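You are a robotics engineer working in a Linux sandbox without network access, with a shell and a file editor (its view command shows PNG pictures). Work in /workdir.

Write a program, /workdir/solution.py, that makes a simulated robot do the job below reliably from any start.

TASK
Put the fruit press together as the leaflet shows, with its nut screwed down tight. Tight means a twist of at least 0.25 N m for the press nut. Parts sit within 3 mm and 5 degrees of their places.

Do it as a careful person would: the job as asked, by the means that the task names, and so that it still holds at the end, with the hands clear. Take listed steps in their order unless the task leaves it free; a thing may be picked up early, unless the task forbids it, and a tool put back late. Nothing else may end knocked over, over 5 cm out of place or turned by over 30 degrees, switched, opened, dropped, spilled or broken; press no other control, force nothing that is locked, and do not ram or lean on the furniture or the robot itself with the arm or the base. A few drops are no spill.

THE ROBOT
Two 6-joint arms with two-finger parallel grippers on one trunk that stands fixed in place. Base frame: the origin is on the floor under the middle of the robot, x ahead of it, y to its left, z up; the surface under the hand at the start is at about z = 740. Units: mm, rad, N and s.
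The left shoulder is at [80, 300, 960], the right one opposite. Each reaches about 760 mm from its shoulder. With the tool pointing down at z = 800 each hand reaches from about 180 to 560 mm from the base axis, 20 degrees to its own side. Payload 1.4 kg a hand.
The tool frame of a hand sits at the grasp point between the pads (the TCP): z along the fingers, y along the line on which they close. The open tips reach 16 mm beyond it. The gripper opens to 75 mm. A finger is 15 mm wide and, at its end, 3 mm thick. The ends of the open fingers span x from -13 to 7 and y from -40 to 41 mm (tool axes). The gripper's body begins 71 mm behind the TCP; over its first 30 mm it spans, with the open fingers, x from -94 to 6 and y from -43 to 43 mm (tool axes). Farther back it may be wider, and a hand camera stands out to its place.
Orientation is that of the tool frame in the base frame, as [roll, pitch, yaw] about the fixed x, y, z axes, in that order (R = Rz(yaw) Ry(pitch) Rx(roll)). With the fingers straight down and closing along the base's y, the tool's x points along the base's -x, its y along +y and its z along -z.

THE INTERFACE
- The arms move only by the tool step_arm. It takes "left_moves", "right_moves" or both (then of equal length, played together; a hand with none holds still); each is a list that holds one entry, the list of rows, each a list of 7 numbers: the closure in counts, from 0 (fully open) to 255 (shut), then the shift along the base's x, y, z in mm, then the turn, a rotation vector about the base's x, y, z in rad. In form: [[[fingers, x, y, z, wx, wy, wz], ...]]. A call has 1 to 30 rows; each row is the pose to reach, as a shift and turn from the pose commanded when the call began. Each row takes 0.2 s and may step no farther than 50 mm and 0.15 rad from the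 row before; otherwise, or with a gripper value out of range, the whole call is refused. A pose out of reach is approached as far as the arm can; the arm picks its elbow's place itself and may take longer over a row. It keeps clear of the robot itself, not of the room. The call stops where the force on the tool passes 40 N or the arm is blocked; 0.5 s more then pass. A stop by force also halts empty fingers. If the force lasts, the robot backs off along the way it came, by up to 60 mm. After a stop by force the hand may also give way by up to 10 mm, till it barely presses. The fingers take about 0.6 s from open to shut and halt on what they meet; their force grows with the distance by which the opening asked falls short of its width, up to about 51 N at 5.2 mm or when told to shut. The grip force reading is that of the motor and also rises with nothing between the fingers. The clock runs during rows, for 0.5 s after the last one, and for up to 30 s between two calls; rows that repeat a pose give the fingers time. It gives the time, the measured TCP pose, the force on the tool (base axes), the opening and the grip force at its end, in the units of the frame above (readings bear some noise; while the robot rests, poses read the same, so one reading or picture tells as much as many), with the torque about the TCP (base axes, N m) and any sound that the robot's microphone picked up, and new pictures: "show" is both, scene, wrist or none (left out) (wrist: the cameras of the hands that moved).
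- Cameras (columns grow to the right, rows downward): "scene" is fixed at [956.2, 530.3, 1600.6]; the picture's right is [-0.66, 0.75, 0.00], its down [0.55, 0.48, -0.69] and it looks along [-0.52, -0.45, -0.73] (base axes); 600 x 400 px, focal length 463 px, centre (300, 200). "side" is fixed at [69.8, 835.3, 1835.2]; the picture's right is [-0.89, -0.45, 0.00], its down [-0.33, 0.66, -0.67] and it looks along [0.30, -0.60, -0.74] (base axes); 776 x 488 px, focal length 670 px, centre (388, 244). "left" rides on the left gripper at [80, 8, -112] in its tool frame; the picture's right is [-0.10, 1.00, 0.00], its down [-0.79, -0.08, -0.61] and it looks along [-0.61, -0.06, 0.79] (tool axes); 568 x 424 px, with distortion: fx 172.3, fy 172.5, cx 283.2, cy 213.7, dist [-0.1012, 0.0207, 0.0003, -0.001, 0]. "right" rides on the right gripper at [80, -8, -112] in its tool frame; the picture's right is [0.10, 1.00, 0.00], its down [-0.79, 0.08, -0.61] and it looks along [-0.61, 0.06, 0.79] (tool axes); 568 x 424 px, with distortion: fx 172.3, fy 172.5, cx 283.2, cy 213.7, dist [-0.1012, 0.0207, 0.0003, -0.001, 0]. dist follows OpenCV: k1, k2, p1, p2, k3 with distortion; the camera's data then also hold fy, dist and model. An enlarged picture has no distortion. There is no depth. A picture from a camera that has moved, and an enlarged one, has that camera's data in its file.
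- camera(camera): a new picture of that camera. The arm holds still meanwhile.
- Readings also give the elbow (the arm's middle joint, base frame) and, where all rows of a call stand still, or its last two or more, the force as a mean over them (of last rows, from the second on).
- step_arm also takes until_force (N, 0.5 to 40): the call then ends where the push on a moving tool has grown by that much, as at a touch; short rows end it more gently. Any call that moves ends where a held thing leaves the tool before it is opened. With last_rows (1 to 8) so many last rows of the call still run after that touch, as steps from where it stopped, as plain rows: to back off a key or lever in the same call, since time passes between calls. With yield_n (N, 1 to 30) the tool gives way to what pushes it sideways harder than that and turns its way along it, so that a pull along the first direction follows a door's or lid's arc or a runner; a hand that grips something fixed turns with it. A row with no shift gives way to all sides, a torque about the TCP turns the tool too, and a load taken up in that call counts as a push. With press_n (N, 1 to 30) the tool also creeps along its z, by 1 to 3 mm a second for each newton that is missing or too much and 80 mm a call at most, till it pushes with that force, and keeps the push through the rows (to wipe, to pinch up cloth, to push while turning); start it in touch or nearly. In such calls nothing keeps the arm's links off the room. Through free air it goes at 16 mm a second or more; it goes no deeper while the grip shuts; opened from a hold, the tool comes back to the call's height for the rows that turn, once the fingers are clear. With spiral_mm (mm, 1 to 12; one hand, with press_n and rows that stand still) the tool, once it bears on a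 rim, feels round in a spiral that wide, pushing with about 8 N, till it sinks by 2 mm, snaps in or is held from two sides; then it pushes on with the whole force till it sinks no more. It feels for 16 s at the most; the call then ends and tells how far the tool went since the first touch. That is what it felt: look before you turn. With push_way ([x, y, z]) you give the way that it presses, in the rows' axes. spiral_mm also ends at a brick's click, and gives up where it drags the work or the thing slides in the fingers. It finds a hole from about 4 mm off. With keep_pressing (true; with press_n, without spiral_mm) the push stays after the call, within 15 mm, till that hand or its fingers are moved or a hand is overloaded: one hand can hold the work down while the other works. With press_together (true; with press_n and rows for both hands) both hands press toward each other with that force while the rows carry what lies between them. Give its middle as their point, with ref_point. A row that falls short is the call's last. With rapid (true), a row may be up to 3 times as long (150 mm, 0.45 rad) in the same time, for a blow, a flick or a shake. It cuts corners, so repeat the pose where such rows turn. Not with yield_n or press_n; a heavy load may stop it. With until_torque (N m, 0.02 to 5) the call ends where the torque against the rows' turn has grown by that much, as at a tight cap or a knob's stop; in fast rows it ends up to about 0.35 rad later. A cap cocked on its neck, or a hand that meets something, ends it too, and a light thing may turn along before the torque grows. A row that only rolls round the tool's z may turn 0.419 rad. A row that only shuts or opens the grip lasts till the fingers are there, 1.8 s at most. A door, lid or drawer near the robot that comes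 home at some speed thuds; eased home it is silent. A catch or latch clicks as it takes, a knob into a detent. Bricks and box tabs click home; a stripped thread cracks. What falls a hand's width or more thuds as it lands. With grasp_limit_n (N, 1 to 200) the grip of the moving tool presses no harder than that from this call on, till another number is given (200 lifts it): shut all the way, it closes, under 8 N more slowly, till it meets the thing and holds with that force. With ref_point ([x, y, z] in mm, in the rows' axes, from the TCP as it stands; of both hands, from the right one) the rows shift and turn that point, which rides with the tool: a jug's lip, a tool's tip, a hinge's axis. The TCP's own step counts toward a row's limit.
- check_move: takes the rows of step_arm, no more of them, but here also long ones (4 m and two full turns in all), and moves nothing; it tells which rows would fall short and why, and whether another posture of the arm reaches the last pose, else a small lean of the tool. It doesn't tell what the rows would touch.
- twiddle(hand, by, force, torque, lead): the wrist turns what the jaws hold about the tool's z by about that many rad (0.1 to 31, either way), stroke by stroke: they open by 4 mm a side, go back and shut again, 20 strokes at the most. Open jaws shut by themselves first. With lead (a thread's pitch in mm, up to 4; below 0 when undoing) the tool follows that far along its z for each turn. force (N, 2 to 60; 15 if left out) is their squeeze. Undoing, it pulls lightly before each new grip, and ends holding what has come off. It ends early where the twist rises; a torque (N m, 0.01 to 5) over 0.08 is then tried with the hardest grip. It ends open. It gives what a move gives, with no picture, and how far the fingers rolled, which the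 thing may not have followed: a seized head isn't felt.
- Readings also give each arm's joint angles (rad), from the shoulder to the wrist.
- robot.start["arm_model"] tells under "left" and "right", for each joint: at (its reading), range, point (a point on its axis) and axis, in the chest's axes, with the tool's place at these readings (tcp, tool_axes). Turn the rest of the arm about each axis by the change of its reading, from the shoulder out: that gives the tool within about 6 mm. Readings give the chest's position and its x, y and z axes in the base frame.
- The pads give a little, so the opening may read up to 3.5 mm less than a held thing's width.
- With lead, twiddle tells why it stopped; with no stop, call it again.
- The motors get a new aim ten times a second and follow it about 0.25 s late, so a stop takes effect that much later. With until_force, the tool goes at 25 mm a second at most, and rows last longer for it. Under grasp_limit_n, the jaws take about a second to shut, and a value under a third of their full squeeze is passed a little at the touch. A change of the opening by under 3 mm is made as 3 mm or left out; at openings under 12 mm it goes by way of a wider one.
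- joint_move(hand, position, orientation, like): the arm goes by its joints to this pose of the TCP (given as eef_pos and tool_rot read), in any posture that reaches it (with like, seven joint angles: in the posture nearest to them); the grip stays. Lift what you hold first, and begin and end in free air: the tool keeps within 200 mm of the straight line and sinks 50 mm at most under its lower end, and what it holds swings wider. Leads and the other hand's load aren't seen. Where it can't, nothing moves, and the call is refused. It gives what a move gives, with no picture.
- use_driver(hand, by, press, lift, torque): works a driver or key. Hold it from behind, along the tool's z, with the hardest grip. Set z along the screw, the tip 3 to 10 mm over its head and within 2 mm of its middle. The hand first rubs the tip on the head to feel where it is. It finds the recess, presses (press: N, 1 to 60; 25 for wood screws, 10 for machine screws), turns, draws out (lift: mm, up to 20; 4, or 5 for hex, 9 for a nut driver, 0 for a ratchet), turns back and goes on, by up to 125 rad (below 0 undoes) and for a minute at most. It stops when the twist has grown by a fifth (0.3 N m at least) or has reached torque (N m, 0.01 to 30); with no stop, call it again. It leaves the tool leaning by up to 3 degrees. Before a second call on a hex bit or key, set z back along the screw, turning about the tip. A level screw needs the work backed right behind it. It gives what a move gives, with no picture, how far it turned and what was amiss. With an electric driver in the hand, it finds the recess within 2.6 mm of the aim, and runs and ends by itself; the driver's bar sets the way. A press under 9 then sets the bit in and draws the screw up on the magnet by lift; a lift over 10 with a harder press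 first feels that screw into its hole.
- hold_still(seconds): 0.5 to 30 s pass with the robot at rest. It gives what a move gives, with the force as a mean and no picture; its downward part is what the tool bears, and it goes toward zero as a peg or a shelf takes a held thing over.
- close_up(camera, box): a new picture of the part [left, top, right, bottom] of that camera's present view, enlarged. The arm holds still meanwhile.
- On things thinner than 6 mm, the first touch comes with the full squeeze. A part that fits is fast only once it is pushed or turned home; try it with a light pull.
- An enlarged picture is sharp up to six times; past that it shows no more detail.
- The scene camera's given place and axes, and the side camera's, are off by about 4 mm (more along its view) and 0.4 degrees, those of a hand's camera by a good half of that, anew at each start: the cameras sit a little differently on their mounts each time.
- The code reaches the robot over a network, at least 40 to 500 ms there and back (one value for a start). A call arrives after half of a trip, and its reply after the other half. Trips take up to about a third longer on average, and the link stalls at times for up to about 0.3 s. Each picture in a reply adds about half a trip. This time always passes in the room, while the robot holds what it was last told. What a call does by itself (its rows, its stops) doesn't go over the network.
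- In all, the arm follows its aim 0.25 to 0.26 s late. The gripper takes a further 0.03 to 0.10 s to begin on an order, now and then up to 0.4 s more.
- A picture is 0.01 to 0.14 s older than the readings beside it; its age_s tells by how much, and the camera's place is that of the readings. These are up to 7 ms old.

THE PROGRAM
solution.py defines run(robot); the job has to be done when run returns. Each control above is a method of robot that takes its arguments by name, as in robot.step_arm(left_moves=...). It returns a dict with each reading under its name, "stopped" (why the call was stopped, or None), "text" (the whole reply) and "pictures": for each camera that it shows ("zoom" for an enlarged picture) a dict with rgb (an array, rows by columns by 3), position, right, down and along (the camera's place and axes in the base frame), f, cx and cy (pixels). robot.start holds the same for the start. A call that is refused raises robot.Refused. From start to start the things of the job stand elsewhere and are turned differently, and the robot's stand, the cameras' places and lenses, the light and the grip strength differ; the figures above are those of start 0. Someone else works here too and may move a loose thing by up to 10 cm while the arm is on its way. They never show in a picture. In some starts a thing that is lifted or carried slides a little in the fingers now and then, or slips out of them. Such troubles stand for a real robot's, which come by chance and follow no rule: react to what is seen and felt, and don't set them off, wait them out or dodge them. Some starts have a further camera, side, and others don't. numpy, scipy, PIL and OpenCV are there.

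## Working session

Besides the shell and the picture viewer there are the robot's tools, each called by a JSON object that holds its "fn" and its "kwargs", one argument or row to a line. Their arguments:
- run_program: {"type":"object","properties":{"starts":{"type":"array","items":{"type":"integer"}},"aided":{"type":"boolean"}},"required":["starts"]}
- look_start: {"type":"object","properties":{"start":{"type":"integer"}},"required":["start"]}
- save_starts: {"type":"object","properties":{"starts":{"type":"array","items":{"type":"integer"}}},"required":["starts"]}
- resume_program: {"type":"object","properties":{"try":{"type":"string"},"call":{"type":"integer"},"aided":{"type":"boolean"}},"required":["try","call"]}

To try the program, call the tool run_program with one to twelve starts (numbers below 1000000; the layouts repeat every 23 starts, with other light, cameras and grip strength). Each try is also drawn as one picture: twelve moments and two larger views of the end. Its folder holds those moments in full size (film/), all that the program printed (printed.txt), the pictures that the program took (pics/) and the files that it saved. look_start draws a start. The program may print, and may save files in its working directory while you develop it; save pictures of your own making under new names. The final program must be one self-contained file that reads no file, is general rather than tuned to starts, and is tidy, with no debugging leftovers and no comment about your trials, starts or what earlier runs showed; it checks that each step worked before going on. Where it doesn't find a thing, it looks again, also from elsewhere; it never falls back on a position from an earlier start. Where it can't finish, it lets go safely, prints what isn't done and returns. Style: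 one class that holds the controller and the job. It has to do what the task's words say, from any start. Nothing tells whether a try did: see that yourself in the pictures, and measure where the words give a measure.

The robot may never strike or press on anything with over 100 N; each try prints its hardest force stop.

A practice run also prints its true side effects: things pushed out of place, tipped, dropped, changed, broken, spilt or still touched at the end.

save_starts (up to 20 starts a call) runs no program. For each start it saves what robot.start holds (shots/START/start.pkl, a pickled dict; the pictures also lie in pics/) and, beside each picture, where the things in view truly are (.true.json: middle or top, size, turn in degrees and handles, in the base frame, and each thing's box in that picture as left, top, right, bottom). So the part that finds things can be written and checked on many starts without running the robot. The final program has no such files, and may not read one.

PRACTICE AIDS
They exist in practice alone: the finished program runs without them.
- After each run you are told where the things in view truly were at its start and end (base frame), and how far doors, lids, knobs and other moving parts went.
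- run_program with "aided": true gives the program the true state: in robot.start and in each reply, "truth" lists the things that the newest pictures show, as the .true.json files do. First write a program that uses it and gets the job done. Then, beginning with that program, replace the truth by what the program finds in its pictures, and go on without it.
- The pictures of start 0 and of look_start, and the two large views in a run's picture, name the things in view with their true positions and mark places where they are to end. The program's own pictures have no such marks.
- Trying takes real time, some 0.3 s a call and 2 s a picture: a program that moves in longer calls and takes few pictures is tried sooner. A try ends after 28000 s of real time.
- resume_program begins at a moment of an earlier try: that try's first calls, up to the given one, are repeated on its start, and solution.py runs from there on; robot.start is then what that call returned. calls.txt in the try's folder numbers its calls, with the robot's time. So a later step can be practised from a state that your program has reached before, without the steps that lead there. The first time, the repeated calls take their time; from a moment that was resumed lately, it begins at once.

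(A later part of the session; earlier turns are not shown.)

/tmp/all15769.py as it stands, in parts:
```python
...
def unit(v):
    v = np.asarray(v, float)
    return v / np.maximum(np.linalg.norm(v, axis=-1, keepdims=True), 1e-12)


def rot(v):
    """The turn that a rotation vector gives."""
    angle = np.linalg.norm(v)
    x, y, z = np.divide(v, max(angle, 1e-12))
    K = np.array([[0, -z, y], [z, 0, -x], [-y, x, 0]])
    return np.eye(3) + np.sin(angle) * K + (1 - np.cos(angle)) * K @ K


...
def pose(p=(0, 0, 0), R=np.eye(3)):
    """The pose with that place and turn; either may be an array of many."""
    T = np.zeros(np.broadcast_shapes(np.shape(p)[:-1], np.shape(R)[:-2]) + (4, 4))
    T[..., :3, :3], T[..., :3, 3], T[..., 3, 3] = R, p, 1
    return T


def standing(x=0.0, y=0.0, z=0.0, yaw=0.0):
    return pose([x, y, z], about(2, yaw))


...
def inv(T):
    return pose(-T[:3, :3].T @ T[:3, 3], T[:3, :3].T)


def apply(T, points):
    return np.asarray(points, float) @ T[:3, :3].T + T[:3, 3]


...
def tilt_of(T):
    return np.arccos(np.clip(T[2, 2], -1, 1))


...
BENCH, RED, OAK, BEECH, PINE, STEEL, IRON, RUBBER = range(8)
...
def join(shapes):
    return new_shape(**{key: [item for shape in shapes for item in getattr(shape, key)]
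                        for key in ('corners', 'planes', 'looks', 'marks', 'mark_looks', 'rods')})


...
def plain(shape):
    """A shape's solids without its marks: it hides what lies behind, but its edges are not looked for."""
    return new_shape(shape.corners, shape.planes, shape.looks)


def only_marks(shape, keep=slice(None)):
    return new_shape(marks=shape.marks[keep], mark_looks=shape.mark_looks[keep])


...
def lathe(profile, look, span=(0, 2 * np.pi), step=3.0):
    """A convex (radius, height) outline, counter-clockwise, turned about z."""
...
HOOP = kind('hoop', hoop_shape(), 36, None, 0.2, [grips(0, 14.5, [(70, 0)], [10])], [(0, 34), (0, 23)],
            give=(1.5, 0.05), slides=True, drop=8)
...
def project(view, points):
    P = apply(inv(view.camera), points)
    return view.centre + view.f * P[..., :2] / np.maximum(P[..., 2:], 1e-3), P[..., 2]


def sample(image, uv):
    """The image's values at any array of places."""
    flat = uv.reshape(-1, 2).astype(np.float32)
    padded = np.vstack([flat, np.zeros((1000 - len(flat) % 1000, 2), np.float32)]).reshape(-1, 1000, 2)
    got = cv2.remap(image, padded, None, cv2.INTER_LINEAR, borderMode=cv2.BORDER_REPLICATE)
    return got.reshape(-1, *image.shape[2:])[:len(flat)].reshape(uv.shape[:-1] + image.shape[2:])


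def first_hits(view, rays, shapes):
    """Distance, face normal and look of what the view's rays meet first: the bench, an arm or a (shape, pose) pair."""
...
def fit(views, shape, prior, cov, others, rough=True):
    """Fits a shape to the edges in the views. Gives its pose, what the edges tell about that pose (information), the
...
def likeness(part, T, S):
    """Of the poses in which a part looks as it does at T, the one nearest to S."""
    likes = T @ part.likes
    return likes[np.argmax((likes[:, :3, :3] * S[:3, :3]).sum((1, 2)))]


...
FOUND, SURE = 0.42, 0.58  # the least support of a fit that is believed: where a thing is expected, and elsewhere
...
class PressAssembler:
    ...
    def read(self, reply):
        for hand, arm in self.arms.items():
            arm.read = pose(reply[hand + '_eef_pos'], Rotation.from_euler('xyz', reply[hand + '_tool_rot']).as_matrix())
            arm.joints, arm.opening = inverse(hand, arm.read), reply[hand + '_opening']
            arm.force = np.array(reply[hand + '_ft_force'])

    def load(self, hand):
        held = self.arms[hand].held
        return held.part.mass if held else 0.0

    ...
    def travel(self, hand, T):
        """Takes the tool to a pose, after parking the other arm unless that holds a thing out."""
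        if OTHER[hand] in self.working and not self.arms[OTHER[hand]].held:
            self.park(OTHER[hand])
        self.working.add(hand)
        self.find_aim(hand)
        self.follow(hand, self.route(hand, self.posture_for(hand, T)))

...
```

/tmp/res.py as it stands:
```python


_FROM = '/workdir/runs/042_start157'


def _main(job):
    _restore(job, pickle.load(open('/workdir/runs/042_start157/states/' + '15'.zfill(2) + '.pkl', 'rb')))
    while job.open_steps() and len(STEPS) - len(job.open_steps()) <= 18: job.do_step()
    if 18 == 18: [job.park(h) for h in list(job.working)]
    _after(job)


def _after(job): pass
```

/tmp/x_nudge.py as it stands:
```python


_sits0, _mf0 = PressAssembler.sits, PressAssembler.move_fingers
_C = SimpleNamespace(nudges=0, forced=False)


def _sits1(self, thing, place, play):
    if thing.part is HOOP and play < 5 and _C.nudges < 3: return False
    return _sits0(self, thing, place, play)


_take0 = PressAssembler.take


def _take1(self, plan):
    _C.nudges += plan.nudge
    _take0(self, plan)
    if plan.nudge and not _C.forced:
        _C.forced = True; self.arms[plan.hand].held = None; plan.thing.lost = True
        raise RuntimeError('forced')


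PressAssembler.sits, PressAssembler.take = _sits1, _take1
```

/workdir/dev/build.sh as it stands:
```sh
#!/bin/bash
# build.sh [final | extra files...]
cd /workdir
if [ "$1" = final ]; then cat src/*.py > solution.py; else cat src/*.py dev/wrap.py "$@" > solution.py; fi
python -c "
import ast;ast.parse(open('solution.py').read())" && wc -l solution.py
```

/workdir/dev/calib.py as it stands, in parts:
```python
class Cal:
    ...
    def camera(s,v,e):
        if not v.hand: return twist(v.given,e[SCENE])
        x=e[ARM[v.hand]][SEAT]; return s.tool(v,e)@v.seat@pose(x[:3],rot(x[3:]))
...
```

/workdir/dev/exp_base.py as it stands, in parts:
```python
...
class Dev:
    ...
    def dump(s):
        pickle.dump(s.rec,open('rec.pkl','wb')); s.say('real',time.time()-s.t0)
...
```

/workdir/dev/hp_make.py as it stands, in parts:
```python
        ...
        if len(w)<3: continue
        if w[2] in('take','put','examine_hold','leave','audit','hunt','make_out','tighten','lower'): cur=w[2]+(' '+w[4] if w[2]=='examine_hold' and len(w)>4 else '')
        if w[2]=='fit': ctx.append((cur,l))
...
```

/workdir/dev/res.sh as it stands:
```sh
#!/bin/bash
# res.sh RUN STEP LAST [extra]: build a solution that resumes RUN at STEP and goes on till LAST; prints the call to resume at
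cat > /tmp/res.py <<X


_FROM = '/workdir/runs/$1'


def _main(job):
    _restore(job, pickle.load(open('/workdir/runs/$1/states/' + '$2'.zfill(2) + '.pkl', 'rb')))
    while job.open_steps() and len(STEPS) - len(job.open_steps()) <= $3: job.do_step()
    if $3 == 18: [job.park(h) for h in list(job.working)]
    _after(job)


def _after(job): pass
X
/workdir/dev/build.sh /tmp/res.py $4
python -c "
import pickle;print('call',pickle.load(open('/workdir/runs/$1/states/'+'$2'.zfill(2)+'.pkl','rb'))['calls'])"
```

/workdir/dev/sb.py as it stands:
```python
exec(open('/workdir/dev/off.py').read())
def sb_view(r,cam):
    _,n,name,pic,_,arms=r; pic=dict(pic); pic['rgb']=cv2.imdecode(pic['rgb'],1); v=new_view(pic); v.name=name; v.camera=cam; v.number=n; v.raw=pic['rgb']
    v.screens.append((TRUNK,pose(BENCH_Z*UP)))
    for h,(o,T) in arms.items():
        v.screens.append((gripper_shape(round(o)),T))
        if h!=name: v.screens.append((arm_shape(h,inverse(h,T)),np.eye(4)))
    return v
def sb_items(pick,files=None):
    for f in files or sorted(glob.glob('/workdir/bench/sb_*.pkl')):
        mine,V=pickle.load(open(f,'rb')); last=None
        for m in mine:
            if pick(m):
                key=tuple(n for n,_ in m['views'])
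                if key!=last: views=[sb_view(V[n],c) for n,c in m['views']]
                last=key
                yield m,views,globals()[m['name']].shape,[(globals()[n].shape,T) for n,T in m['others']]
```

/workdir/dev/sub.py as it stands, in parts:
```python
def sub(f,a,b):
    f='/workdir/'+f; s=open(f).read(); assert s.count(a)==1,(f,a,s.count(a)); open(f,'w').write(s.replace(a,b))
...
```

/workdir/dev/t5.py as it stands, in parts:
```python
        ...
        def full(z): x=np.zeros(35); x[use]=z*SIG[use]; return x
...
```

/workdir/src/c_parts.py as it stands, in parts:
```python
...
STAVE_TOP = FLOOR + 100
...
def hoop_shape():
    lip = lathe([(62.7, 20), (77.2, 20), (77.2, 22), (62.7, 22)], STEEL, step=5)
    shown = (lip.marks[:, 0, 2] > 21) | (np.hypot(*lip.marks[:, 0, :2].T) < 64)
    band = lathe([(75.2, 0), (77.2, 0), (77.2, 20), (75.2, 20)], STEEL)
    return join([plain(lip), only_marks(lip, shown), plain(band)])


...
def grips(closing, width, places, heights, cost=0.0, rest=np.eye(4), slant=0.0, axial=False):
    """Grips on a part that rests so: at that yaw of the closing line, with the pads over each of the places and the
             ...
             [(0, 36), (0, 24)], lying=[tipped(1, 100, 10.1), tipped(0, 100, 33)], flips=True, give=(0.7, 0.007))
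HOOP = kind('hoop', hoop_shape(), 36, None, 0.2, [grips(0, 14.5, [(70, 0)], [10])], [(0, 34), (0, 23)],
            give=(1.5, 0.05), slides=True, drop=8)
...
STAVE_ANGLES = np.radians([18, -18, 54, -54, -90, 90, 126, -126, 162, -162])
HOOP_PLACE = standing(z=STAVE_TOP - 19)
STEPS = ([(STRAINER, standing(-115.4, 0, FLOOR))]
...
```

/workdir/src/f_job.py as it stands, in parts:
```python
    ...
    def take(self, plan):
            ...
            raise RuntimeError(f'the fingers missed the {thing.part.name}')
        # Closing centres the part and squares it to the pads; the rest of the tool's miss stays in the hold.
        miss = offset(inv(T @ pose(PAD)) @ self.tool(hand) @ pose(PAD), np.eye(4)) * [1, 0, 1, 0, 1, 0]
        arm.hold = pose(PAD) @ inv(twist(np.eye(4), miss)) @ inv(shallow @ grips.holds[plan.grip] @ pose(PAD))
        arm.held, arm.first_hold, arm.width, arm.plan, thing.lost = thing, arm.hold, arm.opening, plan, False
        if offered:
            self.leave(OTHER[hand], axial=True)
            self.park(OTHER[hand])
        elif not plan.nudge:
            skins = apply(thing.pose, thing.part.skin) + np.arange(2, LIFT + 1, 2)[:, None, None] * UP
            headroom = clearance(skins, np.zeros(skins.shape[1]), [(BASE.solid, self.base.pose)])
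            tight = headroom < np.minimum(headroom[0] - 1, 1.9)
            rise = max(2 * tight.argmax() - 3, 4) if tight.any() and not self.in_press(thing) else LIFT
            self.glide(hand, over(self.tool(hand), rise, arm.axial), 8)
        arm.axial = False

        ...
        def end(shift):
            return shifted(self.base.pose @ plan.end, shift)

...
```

```bash
cd /workdir && cat > dev/hp_dims.py <<'E'
exec(open('/workdir/dev/sb.py').read())
from scipy.optimize import least_squares
data=pickle.load(open('bench/hp.pkl','rb'))
items=[]
for mine,V in data:
    for m in mine:
        if m['ctx']=='leave' and m['sup']>.4:
            items.append((sb_view(V[m['views'][1][0]],m['views'][1][1]),m['pose'])); break
    for m in mine:
        if m['ctx']=='take' and len(m['views'])==1:
            items.append((sb_view(V[m['views'][0][0]],m['views'][0][1]),m['pose'])); break
names='R1 R2 z3 R4 z4 R5 z5'.split(); x=np.array([77.2,62.7,20.,79.5,0.,77.2,20.])
A=np.linspace(0,2*np.pi,160,endpoint=False)
def rings(x): return [(x[0],23),(x[1],23),(x[1],x[2]),(x[3],x[4]),(x[5],x[6])]
def pts(r,z,a): return np.column_stack([r*np.cos(a),r*np.sin(a),np.full(len(a),float(z))])
def observe(v,T,x,span):
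    eye=apply(inv(T),v.camera[:3,3]); out=[]; g=np.log(v.rgb+12)
    for k,(r,z) in enumerate(rings(x)):
        Pl=pts(r,z,A); facing=(unit(eye-Pl)*pts(1,0,A)).sum(1)
        ok={0:np.ones(len(A),bool),1:np.ones(len(A),bool),2:facing<-.35,3:facing>.2,4:facing>.35}[k]
        Pw=apply(T,Pl); uv,d=project(v,Pw); ok&=(d>20)&(uv>8).all(1)&(uv<v.size-9).all(1)
        rays=unit(Pw-v.camera[:3,3]); ok&=first_hits(v,rays,[])[0]>np.linalg.norm(Pw-v.camera[:3,3],axis=1)-6
        if not ok.any(): continue
        t=unit(project(v,apply(T,pts(r,z,A+.01)))[0]-uv); n=t[:,::-1]*[1,-1]
        s=np.arange(-span-1,span+1.1,.5); line=uv[:,None]+s[:,None]*n[:,None]
        c=sum(sample(g,line+q*t[:,None]) for q in(-2,0,2))/3; sl=np.linalg.norm(c[:,2:]-c[:,:-2],axis=2); s=s[1:-1]
        pk=np.zeros_like(sl,bool); pk[:,1:-1]=(sl[:,1:-1]>=sl[:,:-2])&(sl[:,1:-1]>sl[:,2:])&(sl[:,1:-1]>.03)
        w=pk*np.minimum(sl,.15)*np.exp(-.5*(s/span*1.5)**2); j=w.argmax(1); ok&=w.max(1)>0
        out.append((k,A[ok],(uv+s[j,None]*n)[ok],n[ok]))
    return out
def resid(v,T,x,obs): return np.concatenate([((project(v,apply(T,pts(*rings(x)[k],a)))[0]-uv)*n).sum(1) for k,a,uv,n in obs])
poses=[T@pose([0,0,-1]) for _,T in items]
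for it,span in enumerate((8,8,6,5,4,3,3,2,2,2)):
    H=np.zeros((7,7)); b=np.zeros(7); stats=[]; upd=[]
    for i,(v,_) in enumerate(items):
        obs=observe(v,poses[i],x,span)
        f=least_squares(lambda p:resid(v,poses[i]@pose(p[:3],rot(np.r_[p[3:],0])),x,obs),np.zeros(5),loss='cauchy',f_scale=span/4,x_scale=[1,1,1,.01,.01])
        poses[i]=poses[i]@pose(f.x[:3],rot(np.r_[f.x[3:],0])); r=resid(v,poses[i],x,obs); w=1/(1+(r/span*4)**2)
        Jp=np.column_stack([(resid(v,poses[i]@pose(1e-4*e[:3],rot(1e-4*np.r_[e[3:],0])),x,obs)-r)/1e-4 for e in np.eye(5)])
        Jx=np.column_stack([(resid(v,poses[i],x+1e-4*e,obs)-r)/1e-4 for e in np.eye(7)])
        Jx=Jx-Jp@np.linalg.solve((Jp.T*w)@Jp,(Jp.T*w)@Jx); H+=(Jx.T*w)@Jx; b+=(Jx.T*w)@r; stats.append(np.median(abs(r)))
    H+=np.diag([1e9,1,1,1,1,1,1]); x=x-1.5*np.linalg.solve(H,b); print(span,dict(zip(names,x.round(2))),np.percentile(stats,[10,50,90]))
print('z on bench',np.percentile([T[2,3]-740 for T in poses if T[2,3]<800],[10,50,90]),'seated',np.percentile([T[2,3]-740 for T in poses if T[2,3]>800],[10,50,90]))
E
time python dev/hp_dims.py
```

```text
8 {'R1': 77.2, 'R2': 62.92, 'z3': 20.29, 'R4': 79.11, 'z4': 0.17, 'R5': 76.88, 'z5': 19.01} [0.46 0.68 1.37]
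8 {'R1': 77.2, 'R2': 63.24, 'z3': 20.14, 'R4': 79.01, 'z4': -0.05, 'R5': 78.28, 'z5': 20.18} [0.35 0.49 0.95]
6 {'R1': 77.2, 'R2': 63.43, 'z3': 19.92, 'R4': 79.13, 'z4': 0.03, 'R5': 78.09, 'z5': 19.87} [0.24 0.3  0.56]
5 {'R1': 77.2, 'R2': 63.43, 'z3': 19.9, 'R4': 79.11, 'z4': -0.01, 'R5': 78.21, 'z5': 20.02} [0.16 0.27 0.49]
4 {'R1': 77.2, 'R2': 63.44, 'z3': 19.9, 'R4': 79.13, 'z4': 0.0, 'R5': 78.18, 'z5': 19.97} [0.04 0.09 0.47]
3 {'R1': 77.2, 'R2': 63.45, 'z3': 19.91, 'R4': 79.12, 'z4': -0.01, 'R5': 78.19, 'z5': 19.97} [0.02 0.07 0.49]
3 {'R1': 77.2, 'R2': 63.45, 'z3': 19.91, 'R4': 79.12, 'z4': -0.01, 'R5': 78.19, 'z5': 19.97} [0.01 0.05 0.49]
2 {'R1': 77.2, 'R2': 63.46, 'z3': 19.91, 'R4': 79.12, 'z4': -0.01, 'R5': 78.19, 'z5': 19.97} [0.01 0.03 0.48]
2 {'R1': 77.2, 'R2': 63.46, 'z3': 19.92, 'R4': 79.12, 'z4': -0.02, 'R5': 78.19, 'z5': 19.97} [0.01 0.04 0.48]
2 {'R1': 77.2, 'R2': 63.46, 'z3': 19.91, 'R4': 79.12, 'z4': -0.02, 'R5': 78.19, 'z5': 19.97} [0.01 0.03 0.49]
z on bench [-4.01 -1.74  0.48] seated [125.87 126.06 126.39]
real	0m16.835s
user	0m16.309s
sys	0m0.342s
```

```bash
cd /workdir && cat > dev/hp_b.py <<'E'
exec(open('/workdir/dev/sb.py').read())
import itertools
data=pickle.load(open('bench/hp.pkl','rb'))
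def make(s=1.003,foot=True,seam=False,top=True,under=True,step=5):
    lip=lathe([(63.45*s,20),(78.2*s,20),(77.2*s,23),(63.45*s,23)],STEEL,step=step)
    band=lathe([(77.1*s,0),(79.1*s,0),(78.2*s,20),(76.2*s,20)],STEEL,step=step)
    r,z=np.hypot(*lip.marks[:,0,:2].T),lip.marks[:,0,2]
    keep=(z>21)&(r<70)|(z>21)&(r>70)&top|(z<21)&(r<70)&under
    S=[plain(lip),only_marks(lip,keep),plain(band)]
    if foot: S.append(only_marks(band,np.hypot(*band.marks[:,0,:2].T)>78.8*s))
    return join(S)
VAR={'src':lambda:HOOP.shape,'full':make,'nofoot':lambda:make(foot=False),'s1':lambda:make(1.0),'s6':lambda:make(1.006),'nounder':lambda:make(under=False),'step3':lambda:make(step=3)}
for var in sys.argv[1:]:
    shape=VAR[var](); res=[]
    for mine,V in data:
        last=None
        for m in mine:
            if m['ctx'].split()[0] not in('take','leave','examine_hold'): continue
            key=tuple(n for n,_ in m['views'])
            if key!=last: views=[sb_view(V[n],c) for n,c in m['views']]
            last=key
            f=fit(views,shape,m['prior'],m['cov'],[(globals()[n].shape,T) for n,T in m['others']])
            res.append(dict(run=m['run'],ctx=m['ctx'],key=key,sup=f.support,err=apply(f.pose,[0,0,11.5])-m['true'],err0=apply(m['prior'],[0,0,11.5])-m['true'],tilt=np.degrees(tilt_of(f.pose)),tt=m['tilt']))
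    pickle.dump(res,open(f'/tmp/hp_{var}.pkl','wb'))
    print('==',var)
    def rep(name,f):
        e=np.array([r['err'] for r in f]); s=np.array([r['sup'] for r in f]); t=np.array([abs(r['tilt']-r['tt']) for r in f])
        print('  %-6s n %d lat'%(name,len(f)),np.percentile(np.hypot(*e[:,:2].T),[50,90,100]),'z',np.percentile(e[:,2],[10,50,90]),'tilt',np.percentile(t,[50,90]),'sup',np.percentile(s,[0,10,50]))
    rep('bench',[r for r in res if r['ctx']=='take' and len(r['key'])==1]); rep('final',[r for r in res if r['ctx']=='leave'])
    H=[]
    for k,g in itertools.groupby([r for r in res if r['ctx'].startswith('examine')],key=lambda r:(r['run'],r['key'])):
        g=list(g); wary=g[0]['ctx'].endswith('True'); pick=dict(g[0],err=g[0]['err0'],tilt=0); best=FOUND
        for r in g:
            if r['sup']>best: pick=r
            best=max(best,r['sup']+(.1 if wary else .02),SURE*wary)
        H.append(pick)
    rep('hold',H)
E
(python dev/hp_b.py src full s1 > /tmp/a.txt &  python dev/hp_b.py nofoot nounder s6 > /tmp/b.txt; wait); cat /tmp/a.txt /tmp/b.txt
```

```text
== src
  bench  n 50 lat [ 3.84  5.95 36.73] z [-3.69 -1.27  1.45] tilt [0.41 1.15] sup [0.11 0.5  0.56]
  final  n 44 lat [0.76 1.36 2.07] z [0.34 1.07 1.65] tilt [0.36 0.74] sup [0.44 0.51 0.59]
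  hold   n 42 lat [0.89 2.09 3.01] z [-0.37  0.88  2.09] tilt [0.52 1.16] sup [0.46 0.57 0.66]
== full
  bench  n 50 lat [ 2.78  4.67 37.84] z [-4.14 -2.3  -0.01] tilt [0.52 1.6 ] sup [0.11 0.48 0.59]
  final  n 44 lat [0.59 1.08 1.47] z [-0.6  -0.19  0.53] tilt [0.14 0.22] sup [0.55 0.63 0.68]
  hold   n 42 lat [0.65 1.42 2.42] z [-0.65  0.04  0.49] tilt [0.31 0.54] sup [0.43 0.65 0.73]
== s1
  bench  n 50 lat [ 3.13  5.13 37.61] z [-4.13 -2.13  0.36] tilt [0.51 1.6 ] sup [0.12 0.48 0.59]
  final  n 44 lat [0.58 1.07 1.8 ] z [-0.78 -0.18  0.51] tilt [0.14 0.28] sup [0.49 0.55 0.61]
  hold   n 42 lat [0.74 1.53 2.38] z [-0.91 -0.06  0.47] tilt [0.33 0.69] sup [0.43 0.61 0.72]
== nofoot
  bench  n 50 lat [ 2.78  4.67 37.84] z [-4.14 -2.3  -0.01] tilt [0.52 1.6 ] sup [0.11 0.48 0.59]
  final  n 44 lat [0.61 1.08 1.45] z [-0.46 -0.15  0.72] tilt [0.14 0.28] sup [0.51 0.64 0.7 ]
  hold   n 42 lat [0.7  1.53 2.67] z [-0.56  0.13  0.65] tilt [0.32 0.57] sup [0.46 0.61 0.72]
== nounder
  bench  n 50 lat [ 2.78  4.67 37.84] z [-4.14 -2.3  -0.01] tilt [0.52 1.6 ] sup [0.11 0.48 0.59]
  final  n 44 lat [0.61 1.09 1.42] z [-0.6  -0.24  0.56] tilt [0.11 0.23] sup [0.54 0.66 0.74]
  hold   n 42 lat [0.64 1.42 2.41] z [-0.63  0.04  0.49] tilt [0.31 0.54] sup [0.43 0.65 0.73]
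== s6
  bench  n 50 lat [ 2.6   4.57 37.46] z [-4.5  -2.6  -0.31] tilt [0.53 1.43] sup [0.11 0.49 0.58]
  final  n 44 lat [0.64 1.12 1.41] z [-0.53 -0.19  0.63] tilt [0.15 0.27] sup [0.56 0.68 0.73]
  hold   n 42 lat [0.63 1.38 2.39] z [-0.51 -0.01  0.53] tilt [0.26 0.56] sup [0.43 0.65 0.74]
```

```bash
cd /workdir && grep -n "def likeness" -A 8 src/*.py; grep -n "def apart" -A 5 src/*.py; grep -h "put {.*NUDGE" runs/*/log.txt | sed -E 's/.*put \{([a-z ]+) (left|right) merit.*\] \[[^]]* y(-?[0-9.]+) t[0-9.]+\] -> \[[^]]* y(-?[0-9.]+) t.*/\1 \3 \4/' | tr '\n' ';'
```

```text
src/d_vision.py:261:def likeness(part, T, S):
src/d_vision.py-262-    """Of the poses in which a part looks as it does at T, the one nearest to S."""
src/d_vision.py-263-    likes = T @ part.likes
src/d_vision.py-264-    return likes[np.argmax((likes[:, :3, :3] * S[:3, :3]).sum((1, 2)))]
src/d_vision.py-265-
src/d_vision.py-266-
src/d_vision.py-267-def apart(part, T, S):
src/d_vision.py-268-    """The twist of a part's middle from the pose S to T, or to its likeness."""
src/d_vision.py-269-    return offset(likeness(part, T, S) @ pose(part.middle), S @ pose(part.middle))
src/d_vision.py:267:def apart(part, T, S):
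src/d_vision.py-268-    """The twist of a part's middle from the pose S to T, or to its likeness."""
src/d_vision.py-269-    return offset(likeness(part, T, S) @ pose(part.middle), S @ pose(part.middle))
src/d_vision.py-270-
src/d_vision.py-271-
src/d_vision.py-272-def distinct(part, poses, most):
hoop 170.4 180.0;hoop -173.8 -140.0;block -89.4 -90.0;block -89.4 -90.0;block -89.7 -90.0;block -92.5 -90.0;block -89.4 -90.0;hoop -24.5 -110.0;hoop -140.8 -70.0;hoop -141.1 -110.0;hoop 152.8 180.0;hoop 179.8 180.0;
```

```bash
cd /workdir && python - <<'E'
exec(open('dev/sub.py').read())
sub('src/c_parts.py', """    lip = lathe([(62.7, 20), (77.2, 20), (77.2, 22), (62.7, 22)], STEEL, step=5)
    shown = (lip.marks[:, 0, 2] > 21) | (np.hypot(*lip.marks[:, 0, :2].T) < 64)
    band = lathe([(75.2, 0), (77.2, 0), (77.2, 20), (75.2, 20)], STEEL)
    return join([plain(lip), only_marks(lip, shown), plain(band)])
""", """    lip = lathe([(63.8, 20), (78.6, 20), (77.6, 23), (63.8, 23)], STEEL, step=5)
    band = lathe([(77.5, 0), (79.5, 0), (78.6, 20), (76.6, 20)], STEEL, step=5)
    foot = np.hypot(*band.marks[:, 0, :2].T) > 79
    return join([plain(lip), only_marks(lip, lip.marks[:, 0, 2] > 21), plain(band), only_marks(band, foot)])
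""")
sub('src/c_parts.py', "[grips(0, 14.5, [(70, 0)], [10])]", "[grips(0, 15, [(71.3, 0)], [10])]")
sub('src/c_parts.py', "HOOP_PLACE = standing(z=STAVE_TOP - 19)", "HOOP_PLACE = standing(z=STAVE_TOP - 20)")
sub('src/f_job.py', """        if not plan.nudge:
            self.travel(hand, end(plan.shifts[0]) @ inv(arm.hold))
""", """        if plan.nudge:
            plan.end = likeness(thing.part, plan.end, inv(self.base.pose) @ thing.pose)
        else:
            self.travel(hand, end(plan.shifts[0]) @ inv(arm.hold))
""")
E
cat > /tmp/g.py <<'E'
exec(open('/workdir/dev/off.py').read())
g=HOOP.grips; print(len(g.costs), np.unique(np.degrees(np.arctan2(-g.comes[:,2,0],-g.comes[:,2,2])).round()), g.spans[:1], HOOP.middle, len(HOOP.core), len(HOOP.skin))
E
python /tmp/g.py; SRC=/workdir/src_ctx13 python /tmp/g.py; cat dev/mr.py dev/mr_cmp.py dev/t1.py | head -70
```

```text
38 [-25. -20. -15. -10.  -5.  -0.   5.  10.  15.  20.  25.  30.  35.  40.  45.  50.  55.  60.  65.] [29] [ 0.   0.  11.5] 60 244
38 [-25. -20. -15. -10.  -5.  -0.   5.  10.  15.  20.  25.  30.  35.  40.  45.  50.  55.  60.  65.] [28] [ 0.  0. 11.] 60 155
# regression of make_out on the first records of each hunt: python dev/mr.py OUT runs...
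exec(open('/workdir/dev/au.py').read().split("\nif __name__")[0])
import re,ast
CL={'stave': [0, 0, 50], 'half plate': [29.5, 0, 21], 'block': [0, 0, 33], 'hoop': [0, 0, 11.5], 'collar': [0, 0, 8]}
out=open(sys.argv[1],'w')
for run in sys.argv[2:]:
    lines=[l for l in open(f'runs/{run}/log.txt') if ' make_out ' in l]
    prev=None;k=0;done=False;count={}
    for i,((job,thing,vs,places,guesses),l) in enumerate(zip(cases(run),lines)):
        idx=job.things.index(thing)
        if prev!=idx: k=0;done=False
        prev=None if ' True ' in l else idx
        k+=1
        if k>2 or done: continue
        count[idx]=count.get(idx,0)+1
        if count[idx]>3: continue
        views=load(run,vs); t=time.time()
        r=done=job.make_out(thing,views,places,list(guesses))
        truth=ast.literal_eval(l.split('truth ')[1]); d=''
        if truth and r:
            c=apply(thing.pose,CL[thing.part.name]); tt=min(truth,key=lambda t:np.linalg.norm(c-t[0])); d='d %.0f tilt %s'%(np.linalg.norm(c-tt[0]),tt[2])
        print(run,i,thing.part.name.replace(' ',''),len(vs),r,P(thing.pose) if r else '',d,'%.0fs'%(time.time()-t),file=out,flush=True)
import re,sys,numpy as np
def rd(f):
    D={}
    for l in open(f):
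        w=l.split(); D[w[0],int(w[1])]=l.strip()
    return D
A,B=rd(sys.argv[1]),rd(sys.argv[2])
def pos(l):
    m=re.search(r'\[(\S+) (\S+) (\S+) y(\S+) t(\S+)\]',l); return np.array(m.groups(),float) if m else None
def d(l):
    m=re.search(r' d (\d+)',l); return int(m.group(1)) if m else None
for k in sorted({*A,*B}):
    a,b=A.get(k,'-'),B.get(k,'-'); pa,pb=pos(a),pos(b)
    same=(pa is None and pb is None) or (pa is not None and pb is not None and ((np.linalg.norm(pa[:3]-pb[:3])<5 and abs(pa[4]-pb[4])<8) or (d(a) is not None and max(d(a),d(b))<14)))
    if not same or (d(b) or 0)>14: print('old',a,'\nnew',b,'\n')
exec(open('/workdir/dev/au.py').read().split("\nif __name__")[0])
run,name=sys.argv[1:3]; ks=list(map(int,sys.argv[3:]))
_fit=fit; LOG=[]
def fit(views,shape,T,cov,others,rough=True):
    f=_fit(views,shape,T,cov,others,rough); LOG.append((f.support,f.count,T,f.pose,np.sqrt(cov[3,3]),others)); return f
k=-1
for job,thing,vs,places,guesses in cases(run):
    if not thing.part.name.startswith(name): continue
    k+=1
    if k not in ks: continue
    views=load(run,vs); t=time.time(); LOG.clear(); part=thing.part
    r=job.make_out(thing,views,places,list(guesses))
    print(run,k,[n for n,_ in vs],r,P(thing.pose),'%.0fs'%(time.time()-t))
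    for i in np.argsort([-l[0] for l in LOG])[:6]:
        s,n,T,S,w,o=LOG[i]; print('  #%d sup %.2f n %d w %.2f'%(i,s,n,w),apply(T,part.middle).round(),T[:3,2],'->',apply(S,part.middle).round(),S[:3,2],S[:3,0],may_rest(part,S,o))
```

```bash
cd /workdir && sed -e "s/        if k>2 or done: continue/        if k>2 or done or thing.part is not HOOP: continue/" dev/mr.py > dev/mr_hoop.py && R=$(grep -l "make_out hoop" runs/*/log.txt | cut -d/ -f2 | grep -vE "^0(0|1|2[0-6])"); echo $R; (SRC=/workdir/src_ctx13 timeout 550 python dev/mr_hoop.py /tmp/h_old.txt $R > /tmp/e1.txt 2>&1 & timeout 550 python dev/mr_hoop.py /tmp/h_new.txt $R > /tmp/e2.txt 2>&1; wait); tail -3 /tmp/e1.txt /tmp/e2.txt; wc -l /tmp/h_*.txt; python dev/mr_cmp.py /tmp/h_old.txt /tmp/h_new.txt; cat /tmp/h_new.txt
```

```text
027_start36 028_start59 030_start69 030_start74 030_start82 030_start84 040_start113 042_start152 042_start154 042_start156 042_start157 043_start157
  16 /tmp/h_new.txt
  18 /tmp/h_old.txt
  34 total
old 028_start59 0 hoop 3 False   3s 
new 028_start59 0 hoop 3 True [741.9 293.0 737.6 y4.7 t2.3] d 4 tilt 0 3s 

old 030_start69 30 hoop 3 False   3s 
new 030_start69 30 hoop 3 True [640.8 303.8 740.6 y-0.1 t0.6] d 4 tilt 0 3s 

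old 030_start69 31 hoop 5 True [640.5 304.0 741.3 y-4.8 t0.7] d 5 tilt 0 6s 
new - 

027_start36 12 hoop 3 True [740.3 265.2 739.9 y0.9 t0.7] d 2 tilt 0 3s
028_start59 0 hoop 3 True [741.9 293.0 737.6 y4.7 t2.3] d 4 tilt 0 3s
030_start69 30 hoop 3 True [640.8 303.8 740.6 y-0.1 t0.6] d 4 tilt 0 3s
030_start74 16 hoop 3 True [378.2 627.9 740.1 y5.0 t0.1] d 2 tilt 0 4s
030_start74 17 hoop 3 True [436.5 367.3 865.3 y39.5 t0.2] d 1 tilt 0 4s
030_start82 14 hoop 3 True [753.4 267.4 737.0 y-1.5 t0.7] d 4 tilt 0 4s
030_start84 36 hoop 3 True [725.8 265.9 740.0 y4.8 t0.8] d 13 tilt 0 3s
040_start113 1 hoop 3 True [642.7 326.1 740.3 y0.9 t0.2] d 7 tilt 0 3s
042_start152 0 hoop 3 True [568.7 2.0 865.8 y-0.0 t0.2] d 2 tilt 0 4s
042_start154 1 hoop 3 True [610.6 202.6 739.8 y-1.2 t0.8] d 10 tilt 0 3s
042_start156 13 hoop 3 True [522.8 -54.7 865.7 y-172.5 t0.1] d 4 tilt 0 3s
042_start156 41 hoop 3 True [522.9 -50.9 865.6 y-2.4 t0.1] d 4 tilt 0 4s
042_start157 0 hoop 3 True [523.9 -50.3 865.5 y-2.7 t0.3] d 6 tilt 0 4s
043_start157 0 hoop 3 True [525.0 -50.2 865.4 y-2.7 t0.3] d 6 tilt 0 4s
043_start157 1 hoop 3 True [524.4 -50.7 865.4 y-2.7 t0.3] d 7 tilt 0 3s
043_start157 2 hoop 3 True [528.7 -54.0 865.4 y2.4 t0.4] d 6 tilt 0 4stail: option used in invalid context -- 3
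```

```bash
cd /workdir && dev/res.sh 042_start157 15 18 /tmp/x_nudge.py
```

```text
2302 solution.py
call 349
```

{"fn": "resume_program", "kwargs": {
  "try": "042_start157",
  "call": 349,
  "aided": true
}}

```text
start 157: the program ran to its end; ended at 923 s after 245 calls; force stops 0; side effects: none; picture: runs/044_start157/film.png
truly, at the start (base frame, mm): oak stave middle [524.0, 326.0, 798.0], turned -90.0 degrees; oak stave middle [524.0, 284.0, 798.0], turned -90.0 degrees; oak stave middle [524.0, 242.0, 798.0], turned -90.0 degrees; oak stave middle [524.0, 200.0, 798.0], turned -90.0 degrees; oak stave middle [524.0, 158.0, 798.0], turned -90.0 degrees; oak stave middle [513.0, -250.0, 798.0], turned -95.0 degrees; oak stave middle [510.0, -292.0, 798.0], turned -95.0 degrees; oak stave middle [506.0, -334.0, 798.0], turned -95.0 degrees; oak stave middle [503.0, -376.0, 798.0], turned -95.0 degrees; oak stave middle [500.0, -418.0, 798.0], turned -95.0 degrees; steel hoop middle [713.0, 275.0, 751.0], turned -84.0 degrees; half plate middle [412.0, -253.0, 761.0], turned -75.0 degrees; press block middle [604.0, -265.0, 773.0], turned -94.0 degrees; half plate middle [415.0, -435.0, 761.0], turned -91.0 degrees; press block middle [625.0, -340.0, 773.0], turned -108.0 degrees; thrust collar middle [382.0, 26.0, 748.0], turned -100.0 degrees
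truly, at the end (base frame, mm): oak stave middle [560.0, 4.0, 835.0], turned -126.0 degrees; oak stave middle [456.0, -71.0, 835.0], turned -163.0 degrees; oak stave middle [481.0, -104.0, 835.0], turned -125.0 degrees; oak stave middle [520.0, 17.0, 835.0], turned -90.0 degrees; oak stave middle [456.0, -29.0, 835.0], turned 161.0 degrees; oak stave middle [481.0, 5.0, 835.0], turned -54.0 degrees; oak stave middle [520.0, -117.0, 835.0], turned -90.0 degrees; oak stave middle [560.0, -104.0, 835.0], turned -54.0 degrees; oak stave middle [584.0, -70.0, 835.0], turned -18.0 degrees; oak stave middle [584.0, -29.0, 835.0], turned 18.0 degrees; steel hoop middle [519.0, -50.0, 877.0], turned -100.0 degrees; half plate middle [491.0, -49.0, 806.0], turned 90.0 degrees; press block middle [519.0, -76.0, 840.0], turned -90.0 degrees; half plate middle [550.0, -50.0, 806.0], turned -90.0 degrees; press block middle [519.0, -24.0, 840.0], turned -89.0 degrees; thrust collar middle [520.0, -50.0, 881.0], turned -55.0 degrees
forced; trying again
the nut stands a twist of 0.89 N m
```

```bash
cd /workdir && grep -v "fit BASE" runs/044_start157/log.txt | cut -c1-180 | sed -n '1,/STEP 16/p' | grep -vE "travel|choose|park|-> \{" | head -90
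```

```text
   0.0     0  === STEP 15 after call 349
   0.0     0  do_step
   0.0     0   take {hoop left merit 3.58 w15/29 lean 40 pad [71.  0. 21.] [719.9 272.0 740.0 y-119.7 t0.0] -> [0.0 0.0 125.0 y-140.0 t0.0]}
 556.9     5     . call 350 l 15 miss [0.3  0.57 1.79] F [ 1.4 -0.2  0.6] open 29.0
 556.9     6    fit HOOP (v1) sup 0.46 n 177 [-1.8 -0.7 -3.9 | -0.3 0.6 0.5] [718.1 271.4 736.1 y-119.2 t0.7] TRUE-EST [-5.27  3.53  3.36] yaw -84.0 tilt 0
 558.2     7    . call 352 l 2 miss [1.18 0.9  1.64] F [-2.7 -0.3  0.4] open 29.0
 559.6     9    . call 353 l 4 miss [-0.77  0.08  1.46] F [-4.6  0.4  0.8] open 29.0
 560.4    10    . call 354 l 1 miss [-2.06 -0.02 -2.58] F [-5.6 -0.5  1. ] open 29.0
 561.3    11    . call 355 l 1 miss [1.22 0.67 0.88] F [ 2.4 -1.3 -1. ] open 29.0
 563.9    15    . call 357 l 4 miss [ 2.03 -0.28 -3.03] F [-1.6  0.4 -3.9] open 13.1
 563.9    15   put {hoop left merit 3.58 w15/29 lean 40 pad [71.  0. 21.] [719.9 272.0 740.0 y-119.7 t0.0] -> [0.0 0.0 125.0 y-140.0 t0.0]}
 568.5    23     . call 358 l 17 miss [-1.44 -6.03  4.02] F [-1.2  1.5 -1.1] open 13.1
 568.5    23    examine_hold left True
 568.5    27     fit HOOP (v2 v3) sup 0.49 n 268 [-3.8 5.5 4.2 | 0.9 -1.8 0.1] [520.9 -51.8 907.3 y-140.2 t2.3] TRUE-EST [-6.49  1.89  1.16] yaw -97.0 tilt 4
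 568.5    27     fit HOOP (v2 v3) sup 0.50 n 265 [-3.9 5.5 4.3 | 1.0 -1.8 -0.9] [520.8 -51.8 907.4 y-141.3 t2.3] TRUE-EST [-6.38  1.91  1.06] yaw -97.0 tilt 4
 568.5    27     fit HOOP (v2 v3) sup 0.50 n 265 [-4.0 5.5 4.3 | 1.0 -1.8 -1.1] [520.8 -51.8 907.5 y-141.5 t2.3] TRUE-EST [-6.37  1.9   1.05] yaw -97.0 tilt 4
 570.6    30    . call 361 l 2 miss [-0.65 -2.35  1.71] F [-5.   3.4 -2.7] open 13.1
 571.4    31    . call 362 l 1 miss [ 0.32 -1.16  2.  ] F [-2.9  1.7 -1.2] open 13.1
 572.2    32    . call 363 l 1 miss [ 1.67 -2.07  5.63] F [ 0.4 -0.8 -1.3] open 13.1
 573.0    34    . call 364 l 1 miss [-0.06 -0.68 -0.27] F [-0.6  1.1 -1.4] open 13.1
 573.0    34    lower left [525.9 -51.7 873.0 y-140.2 t0.0] 15.00
 574.4    36     . call 365 l 4 miss [ 2.93 -2.86  6.56] F [ 0.9 -0.5  0.2] open 13.1
 574.4    36     -> True
 575.2    38    . call 366 l 1 miss [ 2.83 -1.89  0.33] F [-2.2  2.3 -1.9] open 13.1
 576.0    40    . call 367 l 1 miss [ 0.39 -0.71  0.18] F [-3.4  2.3 -1.9] open 13.1
 576.0    40    leave left
 576.8    42     . call 368 l 1 miss [-0.78  1.51  0.3 ] F [-2.6  2.1 -2.8] open 13.1
 579.2    45     . call 370 l 3 miss [-0.58  2.42 -5.  ] F [-1.   0.9 -1.1] open 23.0
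 579.2    49    fit HOOP (v4 v5) sup 0.61 n 314 [-1.2 0.6 0.5 | 0.0 0.2 2.3] [524.7 -51.2 865.5 y-137.9 t0.2] TRUE-EST [-5.76  1.2  -0.02] yaw -97.0 tilt 0
 579.2    49   take {hoop right merit 3.77 w15/29 lean 20 pad [71.  0. 19.] [524.7 -51.2 865.5 y-117.9 t0.2] -> [0.0 0.0 125.0 y-70.0 t0.0] NUDGE}
 586.1    56      . call 373 l 26 miss [-0.84 -0.38  2.09] F [1.5 0.4 0.7] open 23.0
 592.0    63     . call 374 r 26 miss [-0.58  3.64 -3.08] F [-2.9 -1.9 -0.2] open 29.0
 592.0    67    fit HOOP (v6 v7) sup 0.69 n 215 [-0.5 -0.2 0.3 | -0.0 0.1 0.0] [524.3 -51.4 865.8 y-117.8 t0.2] TRUE-EST [-5.32  1.35 -0.28] yaw -97.0 tilt 0
 593.6    68    . call 377 r 1 miss [ 0.35  0.59 -1.45] F [0.3 0.1 0.6] open 29.0
 594.8    69    . call 378 r 3 miss [ 1.25 -0.06  0.89] F [0.8 1.4 1.6] open 29.0
 595.6    70    . call 379 r 1 miss [-0.57 -0.06  1.12] F [ 0.8 -0.7  0.4] open 29.0
 596.8    72   free_hands
 599.2    76    . call 382 r 3 miss [-0.69 -1.64 -1.95] F [ 0.   0.1 -0.4] open 23.0
 599.2    76   audit
 599.2    76    hunt hoop[524.3 -51.4 865.8 y-117.8 t0.2] [0.0 0.0 125.0 y0.0 t0.0]
 603.9    80      . call 383 r 15 miss [-0.11 -2.83  1.53] F [-2.   0.5 -0.9] open 75.0
 608.3    86      . call 385 r 17 miss [ 0.33  0.28 -2.17] F [-3.5 -4.8 -2.8] open 75.0
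 608.3    92     make_out hoop (v8 v9 v10) True [524.7 -50.3 865.5 y-3.2 t0.3] truth [([519.0, -48.0, 877.0], -96.0, 0)]
 608.3    92     fit HOOP (v8 v9 v10) sup 0.78 n 628 [-0.0 -0.1 0.0 | 0.1 -0.2 -0.0] [524.7 -50.4 865.5 y-3.2 t0.1] TRUE-EST [-5.67  2.37 -0.04] yaw -96.0 tilt 0
 608.3    93   take {hoop right merit 3.79 w15/29 lean 35 pad [71.  0. 21.] [524.7 -50.3 865.5 y-143.2 t0.3] -> [0.0 0.0 125.0 y-70.0 t0.0] NUDGE}
 614.8    98     . call 388 r 7 miss [-0.64 -1.39 -3.77] F [-3.7 -3.2 -0.8] open 29.2
 614.8   101    fit HOOP (v11 v12) sup 0.61 n 315 [0.1 0.3 -0.1 | -0.0 -0.2 -2.7] [524.8 -50.0 865.4 y-145.9 t0.1] TRUE-EST [-5.81  2.    0.09] yaw -96.0 tilt 0
 616.3   102    . call 391 r 1 miss [-0.07  0.5   0.38] F [-2.5 -2.4 -0.9] open 29.2
 617.5   104    . call 392 r 3 miss [-1.1  -0.33 -0.55] F [-0.5 -0.3 -0.1] open 29.2
 618.3   105    . call 393 r 1 miss [-0.29 -0.36  0.83] F [-1.  -0.5  0. ] open 29.2
 619.5   108   put {hoop right merit 3.79 w15/29 lean 35 pad [71.  0. 21.] [524.7 -50.3 865.5 y-143.2 t0.3] -> [0.0 0.0 125.0 y-70.0 t0.0] NUDGE}
 620.5   109    . call 395 r 2 miss [-0.89  0.64 -0.21] F [-1.  -2.2 -2.2] open 13.1
 620.5   109    leave right
 621.5   111     . call 396 r 1 miss [0.88 0.63 0.47] F [3.  2.6 0.1] open 13.1
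 623.9   114     . call 398 r 4 miss [0.82 0.85 0.6 ] F [-0.8 -2.6 -1.2] open 23.0
 623.9   116    fit HOOP (v13 v14) sup 0.70 n 329 [2.1 -2.2 0.5 | 0.1 0.1 -0.0] [528.2 -54.0 865.5 y-150.2 t0.2] TRUE-EST [-6.19  1.98  0.03] yaw -100.0 tilt 0
 623.9   117   take {hoop right merit 3.80 w15/29 lean 15 pad [71.  0. 19.] [528.2 -54.0 865.5 y159.8 t0.2] -> [0.0 0.0 125.0 y180.0 t0.0] NUDGE}
 630.2   121     . call 401 r 20 miss [0.29 0.76 3.67] F [-4.1 -1.3 -0.2] open 29.0
 630.2   123    fit HOOP (v15 v16) sup 0.74 n 351 [-0.1 -0.2 0.3 | -0.1 -0.1 0.0] [528.0 -54.2 865.7 y159.8 t0.0] TRUE-EST [-5.97  2.21 -0.23] yaw -100.0 tilt 0
 631.8   124    . call 404 r 1 miss [ 0.48 -0.4  -0.28] F [4.3 2.3 0.2] open 29.0
 633.0   125    . call 405 r 3 miss [1.33 1.27 1.1 ] F [2.4 1.6 1.1] open 29.0
 633.8   126    . call 406 r 1 miss [-0.28 -0.57 -0.17] F [2.5 1.9 1.3] open 29.0
 635.0   128   put {hoop right merit 3.80 w15/29 lean 15 pad [71.  0. 19.] [528.2 -54.0 865.5 y159.8 t0.2] -> [0.0 0.0 125.0 y180.0 t0.0] NUDGE}
 635.8   130    . call 408 r 1 miss [-0.11 -1.17  0.57] F [ 3.4  1.9 -0.5] open 13.1
 636.6   131    . call 409 r 1 miss [-0.87 -0.7  -0.38] F [-1.9 -0.4  0.1] open 13.1
 636.6   131    leave right
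 637.4   132     . call 410 r 1 miss [ 0.28 -0.72  0.23] F [-1.7 -1.1 -1.3] open 13.1
 639.8   135     . call 412 r 3 miss [ 0.51  0.29 -2.2 ] F [-0.3 -0.4  0.3] open 23.2
 639.8   137    fit HOOP (v17 v18) sup 0.73 n 348 [-0.6 -0.7 0.9 | -0.1 0.0 0.0] [525.3 -52.5 865.9 y159.8 t0.1] TRUE-EST [-6.34  2.49 -0.37] yaw -100.0 tilt 0
 639.8   137  === STEP 16 after call 414
```

```bash
cd /workdir && python - <<'E'
import re
s=open('dev/hp_b.py').read()
s=s.replace("VAR={","""def withE(h=20,foot=True):
    E=lathe([(63.8,17),(78.6,17),(78.6,h),(63.8,h)],STEEL,step=5); r,z=np.hypot(*E.marks[:,0,:2].T),E.marks[:,0,2]
    return join([HOOP.shape,only_marks(E,(r>70)&(z>18))])
def mid(h):
    lip=lathe([(63.8,20),(78.6,20),(77.6,23),(63.8,23)],STEEL,step=3); lip2=lathe([(63.8,20),(78.6,20),(77.6,23),(63.8,23)],STEEL,step=h)
    band = lathe([(77.5, 0), (79.5, 0), (78.6, 20), (76.6, 20)], STEEL, step=5); foot = np.hypot(*band.marks[:, 0, :2].T) > 79
    f=lambda l:(np.hypot(*l.marks[:,0,:2].T),l.marks[:,0,2])
    (r,z),(r2,z2)=f(lip),f(lip2)
    return join([plain(lip),only_marks(lip,(z>21)&(r<70)),only_marks(lip2,(z2>21)&(r2>70)),plain(band),only_marks(band,foot)])
VAR={'E':withE,'m5':lambda:mid(5),'m8':lambda:mid(8),'m15':lambda:mid(15),""")
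s+="""    print('  low bench',np.sort([r['sup'] for r in res if r['ctx']=='take' and len(r['key'])==1])[:12])
"""
open('dev/hp_b.py','w').write(s)
E
(python dev/hp_b.py src E m5 > /tmp/a.txt &  python dev/hp_b.py m8 m15 > /tmp/b.txt; SRC=/workdir/src_ctx13 python dev/hp_b.py src | tail -1 >> /tmp/b.txt; wait); cat /tmp/a.txt /tmp/b.txt
```

```text
== src
  bench  n 50 lat [ 2.53  4.48 37.58] z [-4.39 -2.57 -0.24] tilt [0.53 1.67] sup [0.11 0.48 0.58]
  final  n 44 lat [0.7  1.13 1.45] z [-0.56 -0.29  0.57] tilt [0.12 0.24] sup [0.54 0.7  0.77]
  hold   n 42 lat [0.64 1.38 2.38] z [-0.52 -0.01  0.54] tilt [0.27 0.54] sup [0.42 0.65 0.74]
  low bench [0.11 0.45 0.46 0.47 0.48 0.48 0.49 0.5  0.5  0.51 0.51 0.51]
== E
  bench  n 50 lat [ 2.49  4.5  37.55] z [-3.98 -2.19 -0.24] tilt [0.51 1.3 ] sup [0.12 0.54 0.62]
  final  n 44 lat [0.65 1.15 1.41] z [-0.52 -0.25  0.59] tilt [0.13 0.24] sup [0.57 0.68 0.75]
  hold   n 42 lat [0.6  1.31 2.54] z [-0.46  0.07  0.54] tilt [0.27 0.51] sup [0.59 0.64 0.71]
  low bench [0.12 0.51 0.51 0.52 0.53 0.54 0.54 0.54 0.54 0.55 0.55 0.56]
== m5
  bench  n 50 lat [ 2.42  4.43 37.45] z [-5.19 -2.96 -0.28] tilt [1.3  1.78] sup [0.11 0.55 0.62]
  final  n 44 lat [0.67 1.12 1.44] z [-0.55 -0.28  0.57] tilt [0.12 0.22] sup [0.58 0.72 0.79]
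  hold   n 42 lat [0.61 1.14 2.51] z [-0.48  0.05  0.48] tilt [0.23 0.5 ] sup [0.6  0.67 0.75]
  low bench [0.11 0.54 0.54 0.54 0.55 0.55 0.56 0.57 0.57 0.57 0.58 0.58]
== m8
  bench  n 50 lat [ 2.46  4.77 41.37] z [-5.04 -2.87 -0.35] tilt [1.38 1.75] sup [0.1  0.62 0.66]
  final  n 44 lat [0.7  1.15 1.44] z [-0.57 -0.29  0.54] tilt [0.12 0.24] sup [0.63 0.75 0.8 ]
  hold   n 42 lat [0.62 1.37 2.69] z [-0.61 -0.15  0.47] tilt [0.3  0.73] sup [0.52 0.69 0.75]
  low bench [0.1  0.6  0.61 0.61 0.61 0.62 0.62 0.62 0.62 0.63 0.63 0.64]
== m15
  bench  n 50 lat [ 2.46  4.77 40.44] z [-5.23 -2.93 -0.32] tilt [1.45 1.73] sup [0.09 0.68 0.72]
  final  n 44 lat [0.7  1.17 1.46] z [-0.56 -0.3   0.56] tilt [0.12 0.25] sup [0.67 0.77 0.81]
  hold   n 42 lat [0.68 1.33 2.79] z [-0.76 -0.19  0.48] tilt [0.35 1.08] sup [0.56 0.69 0.75]
  low bench [0.09 0.66 0.67 0.67 0.67 0.68 0.68 0.68 0.68 0.69 0.69 0.69]
  low bench [0.11 0.46 0.48 0.48 0.49 0.5  0.5  0.5  0.5  0.51 0.51 0.52]
```

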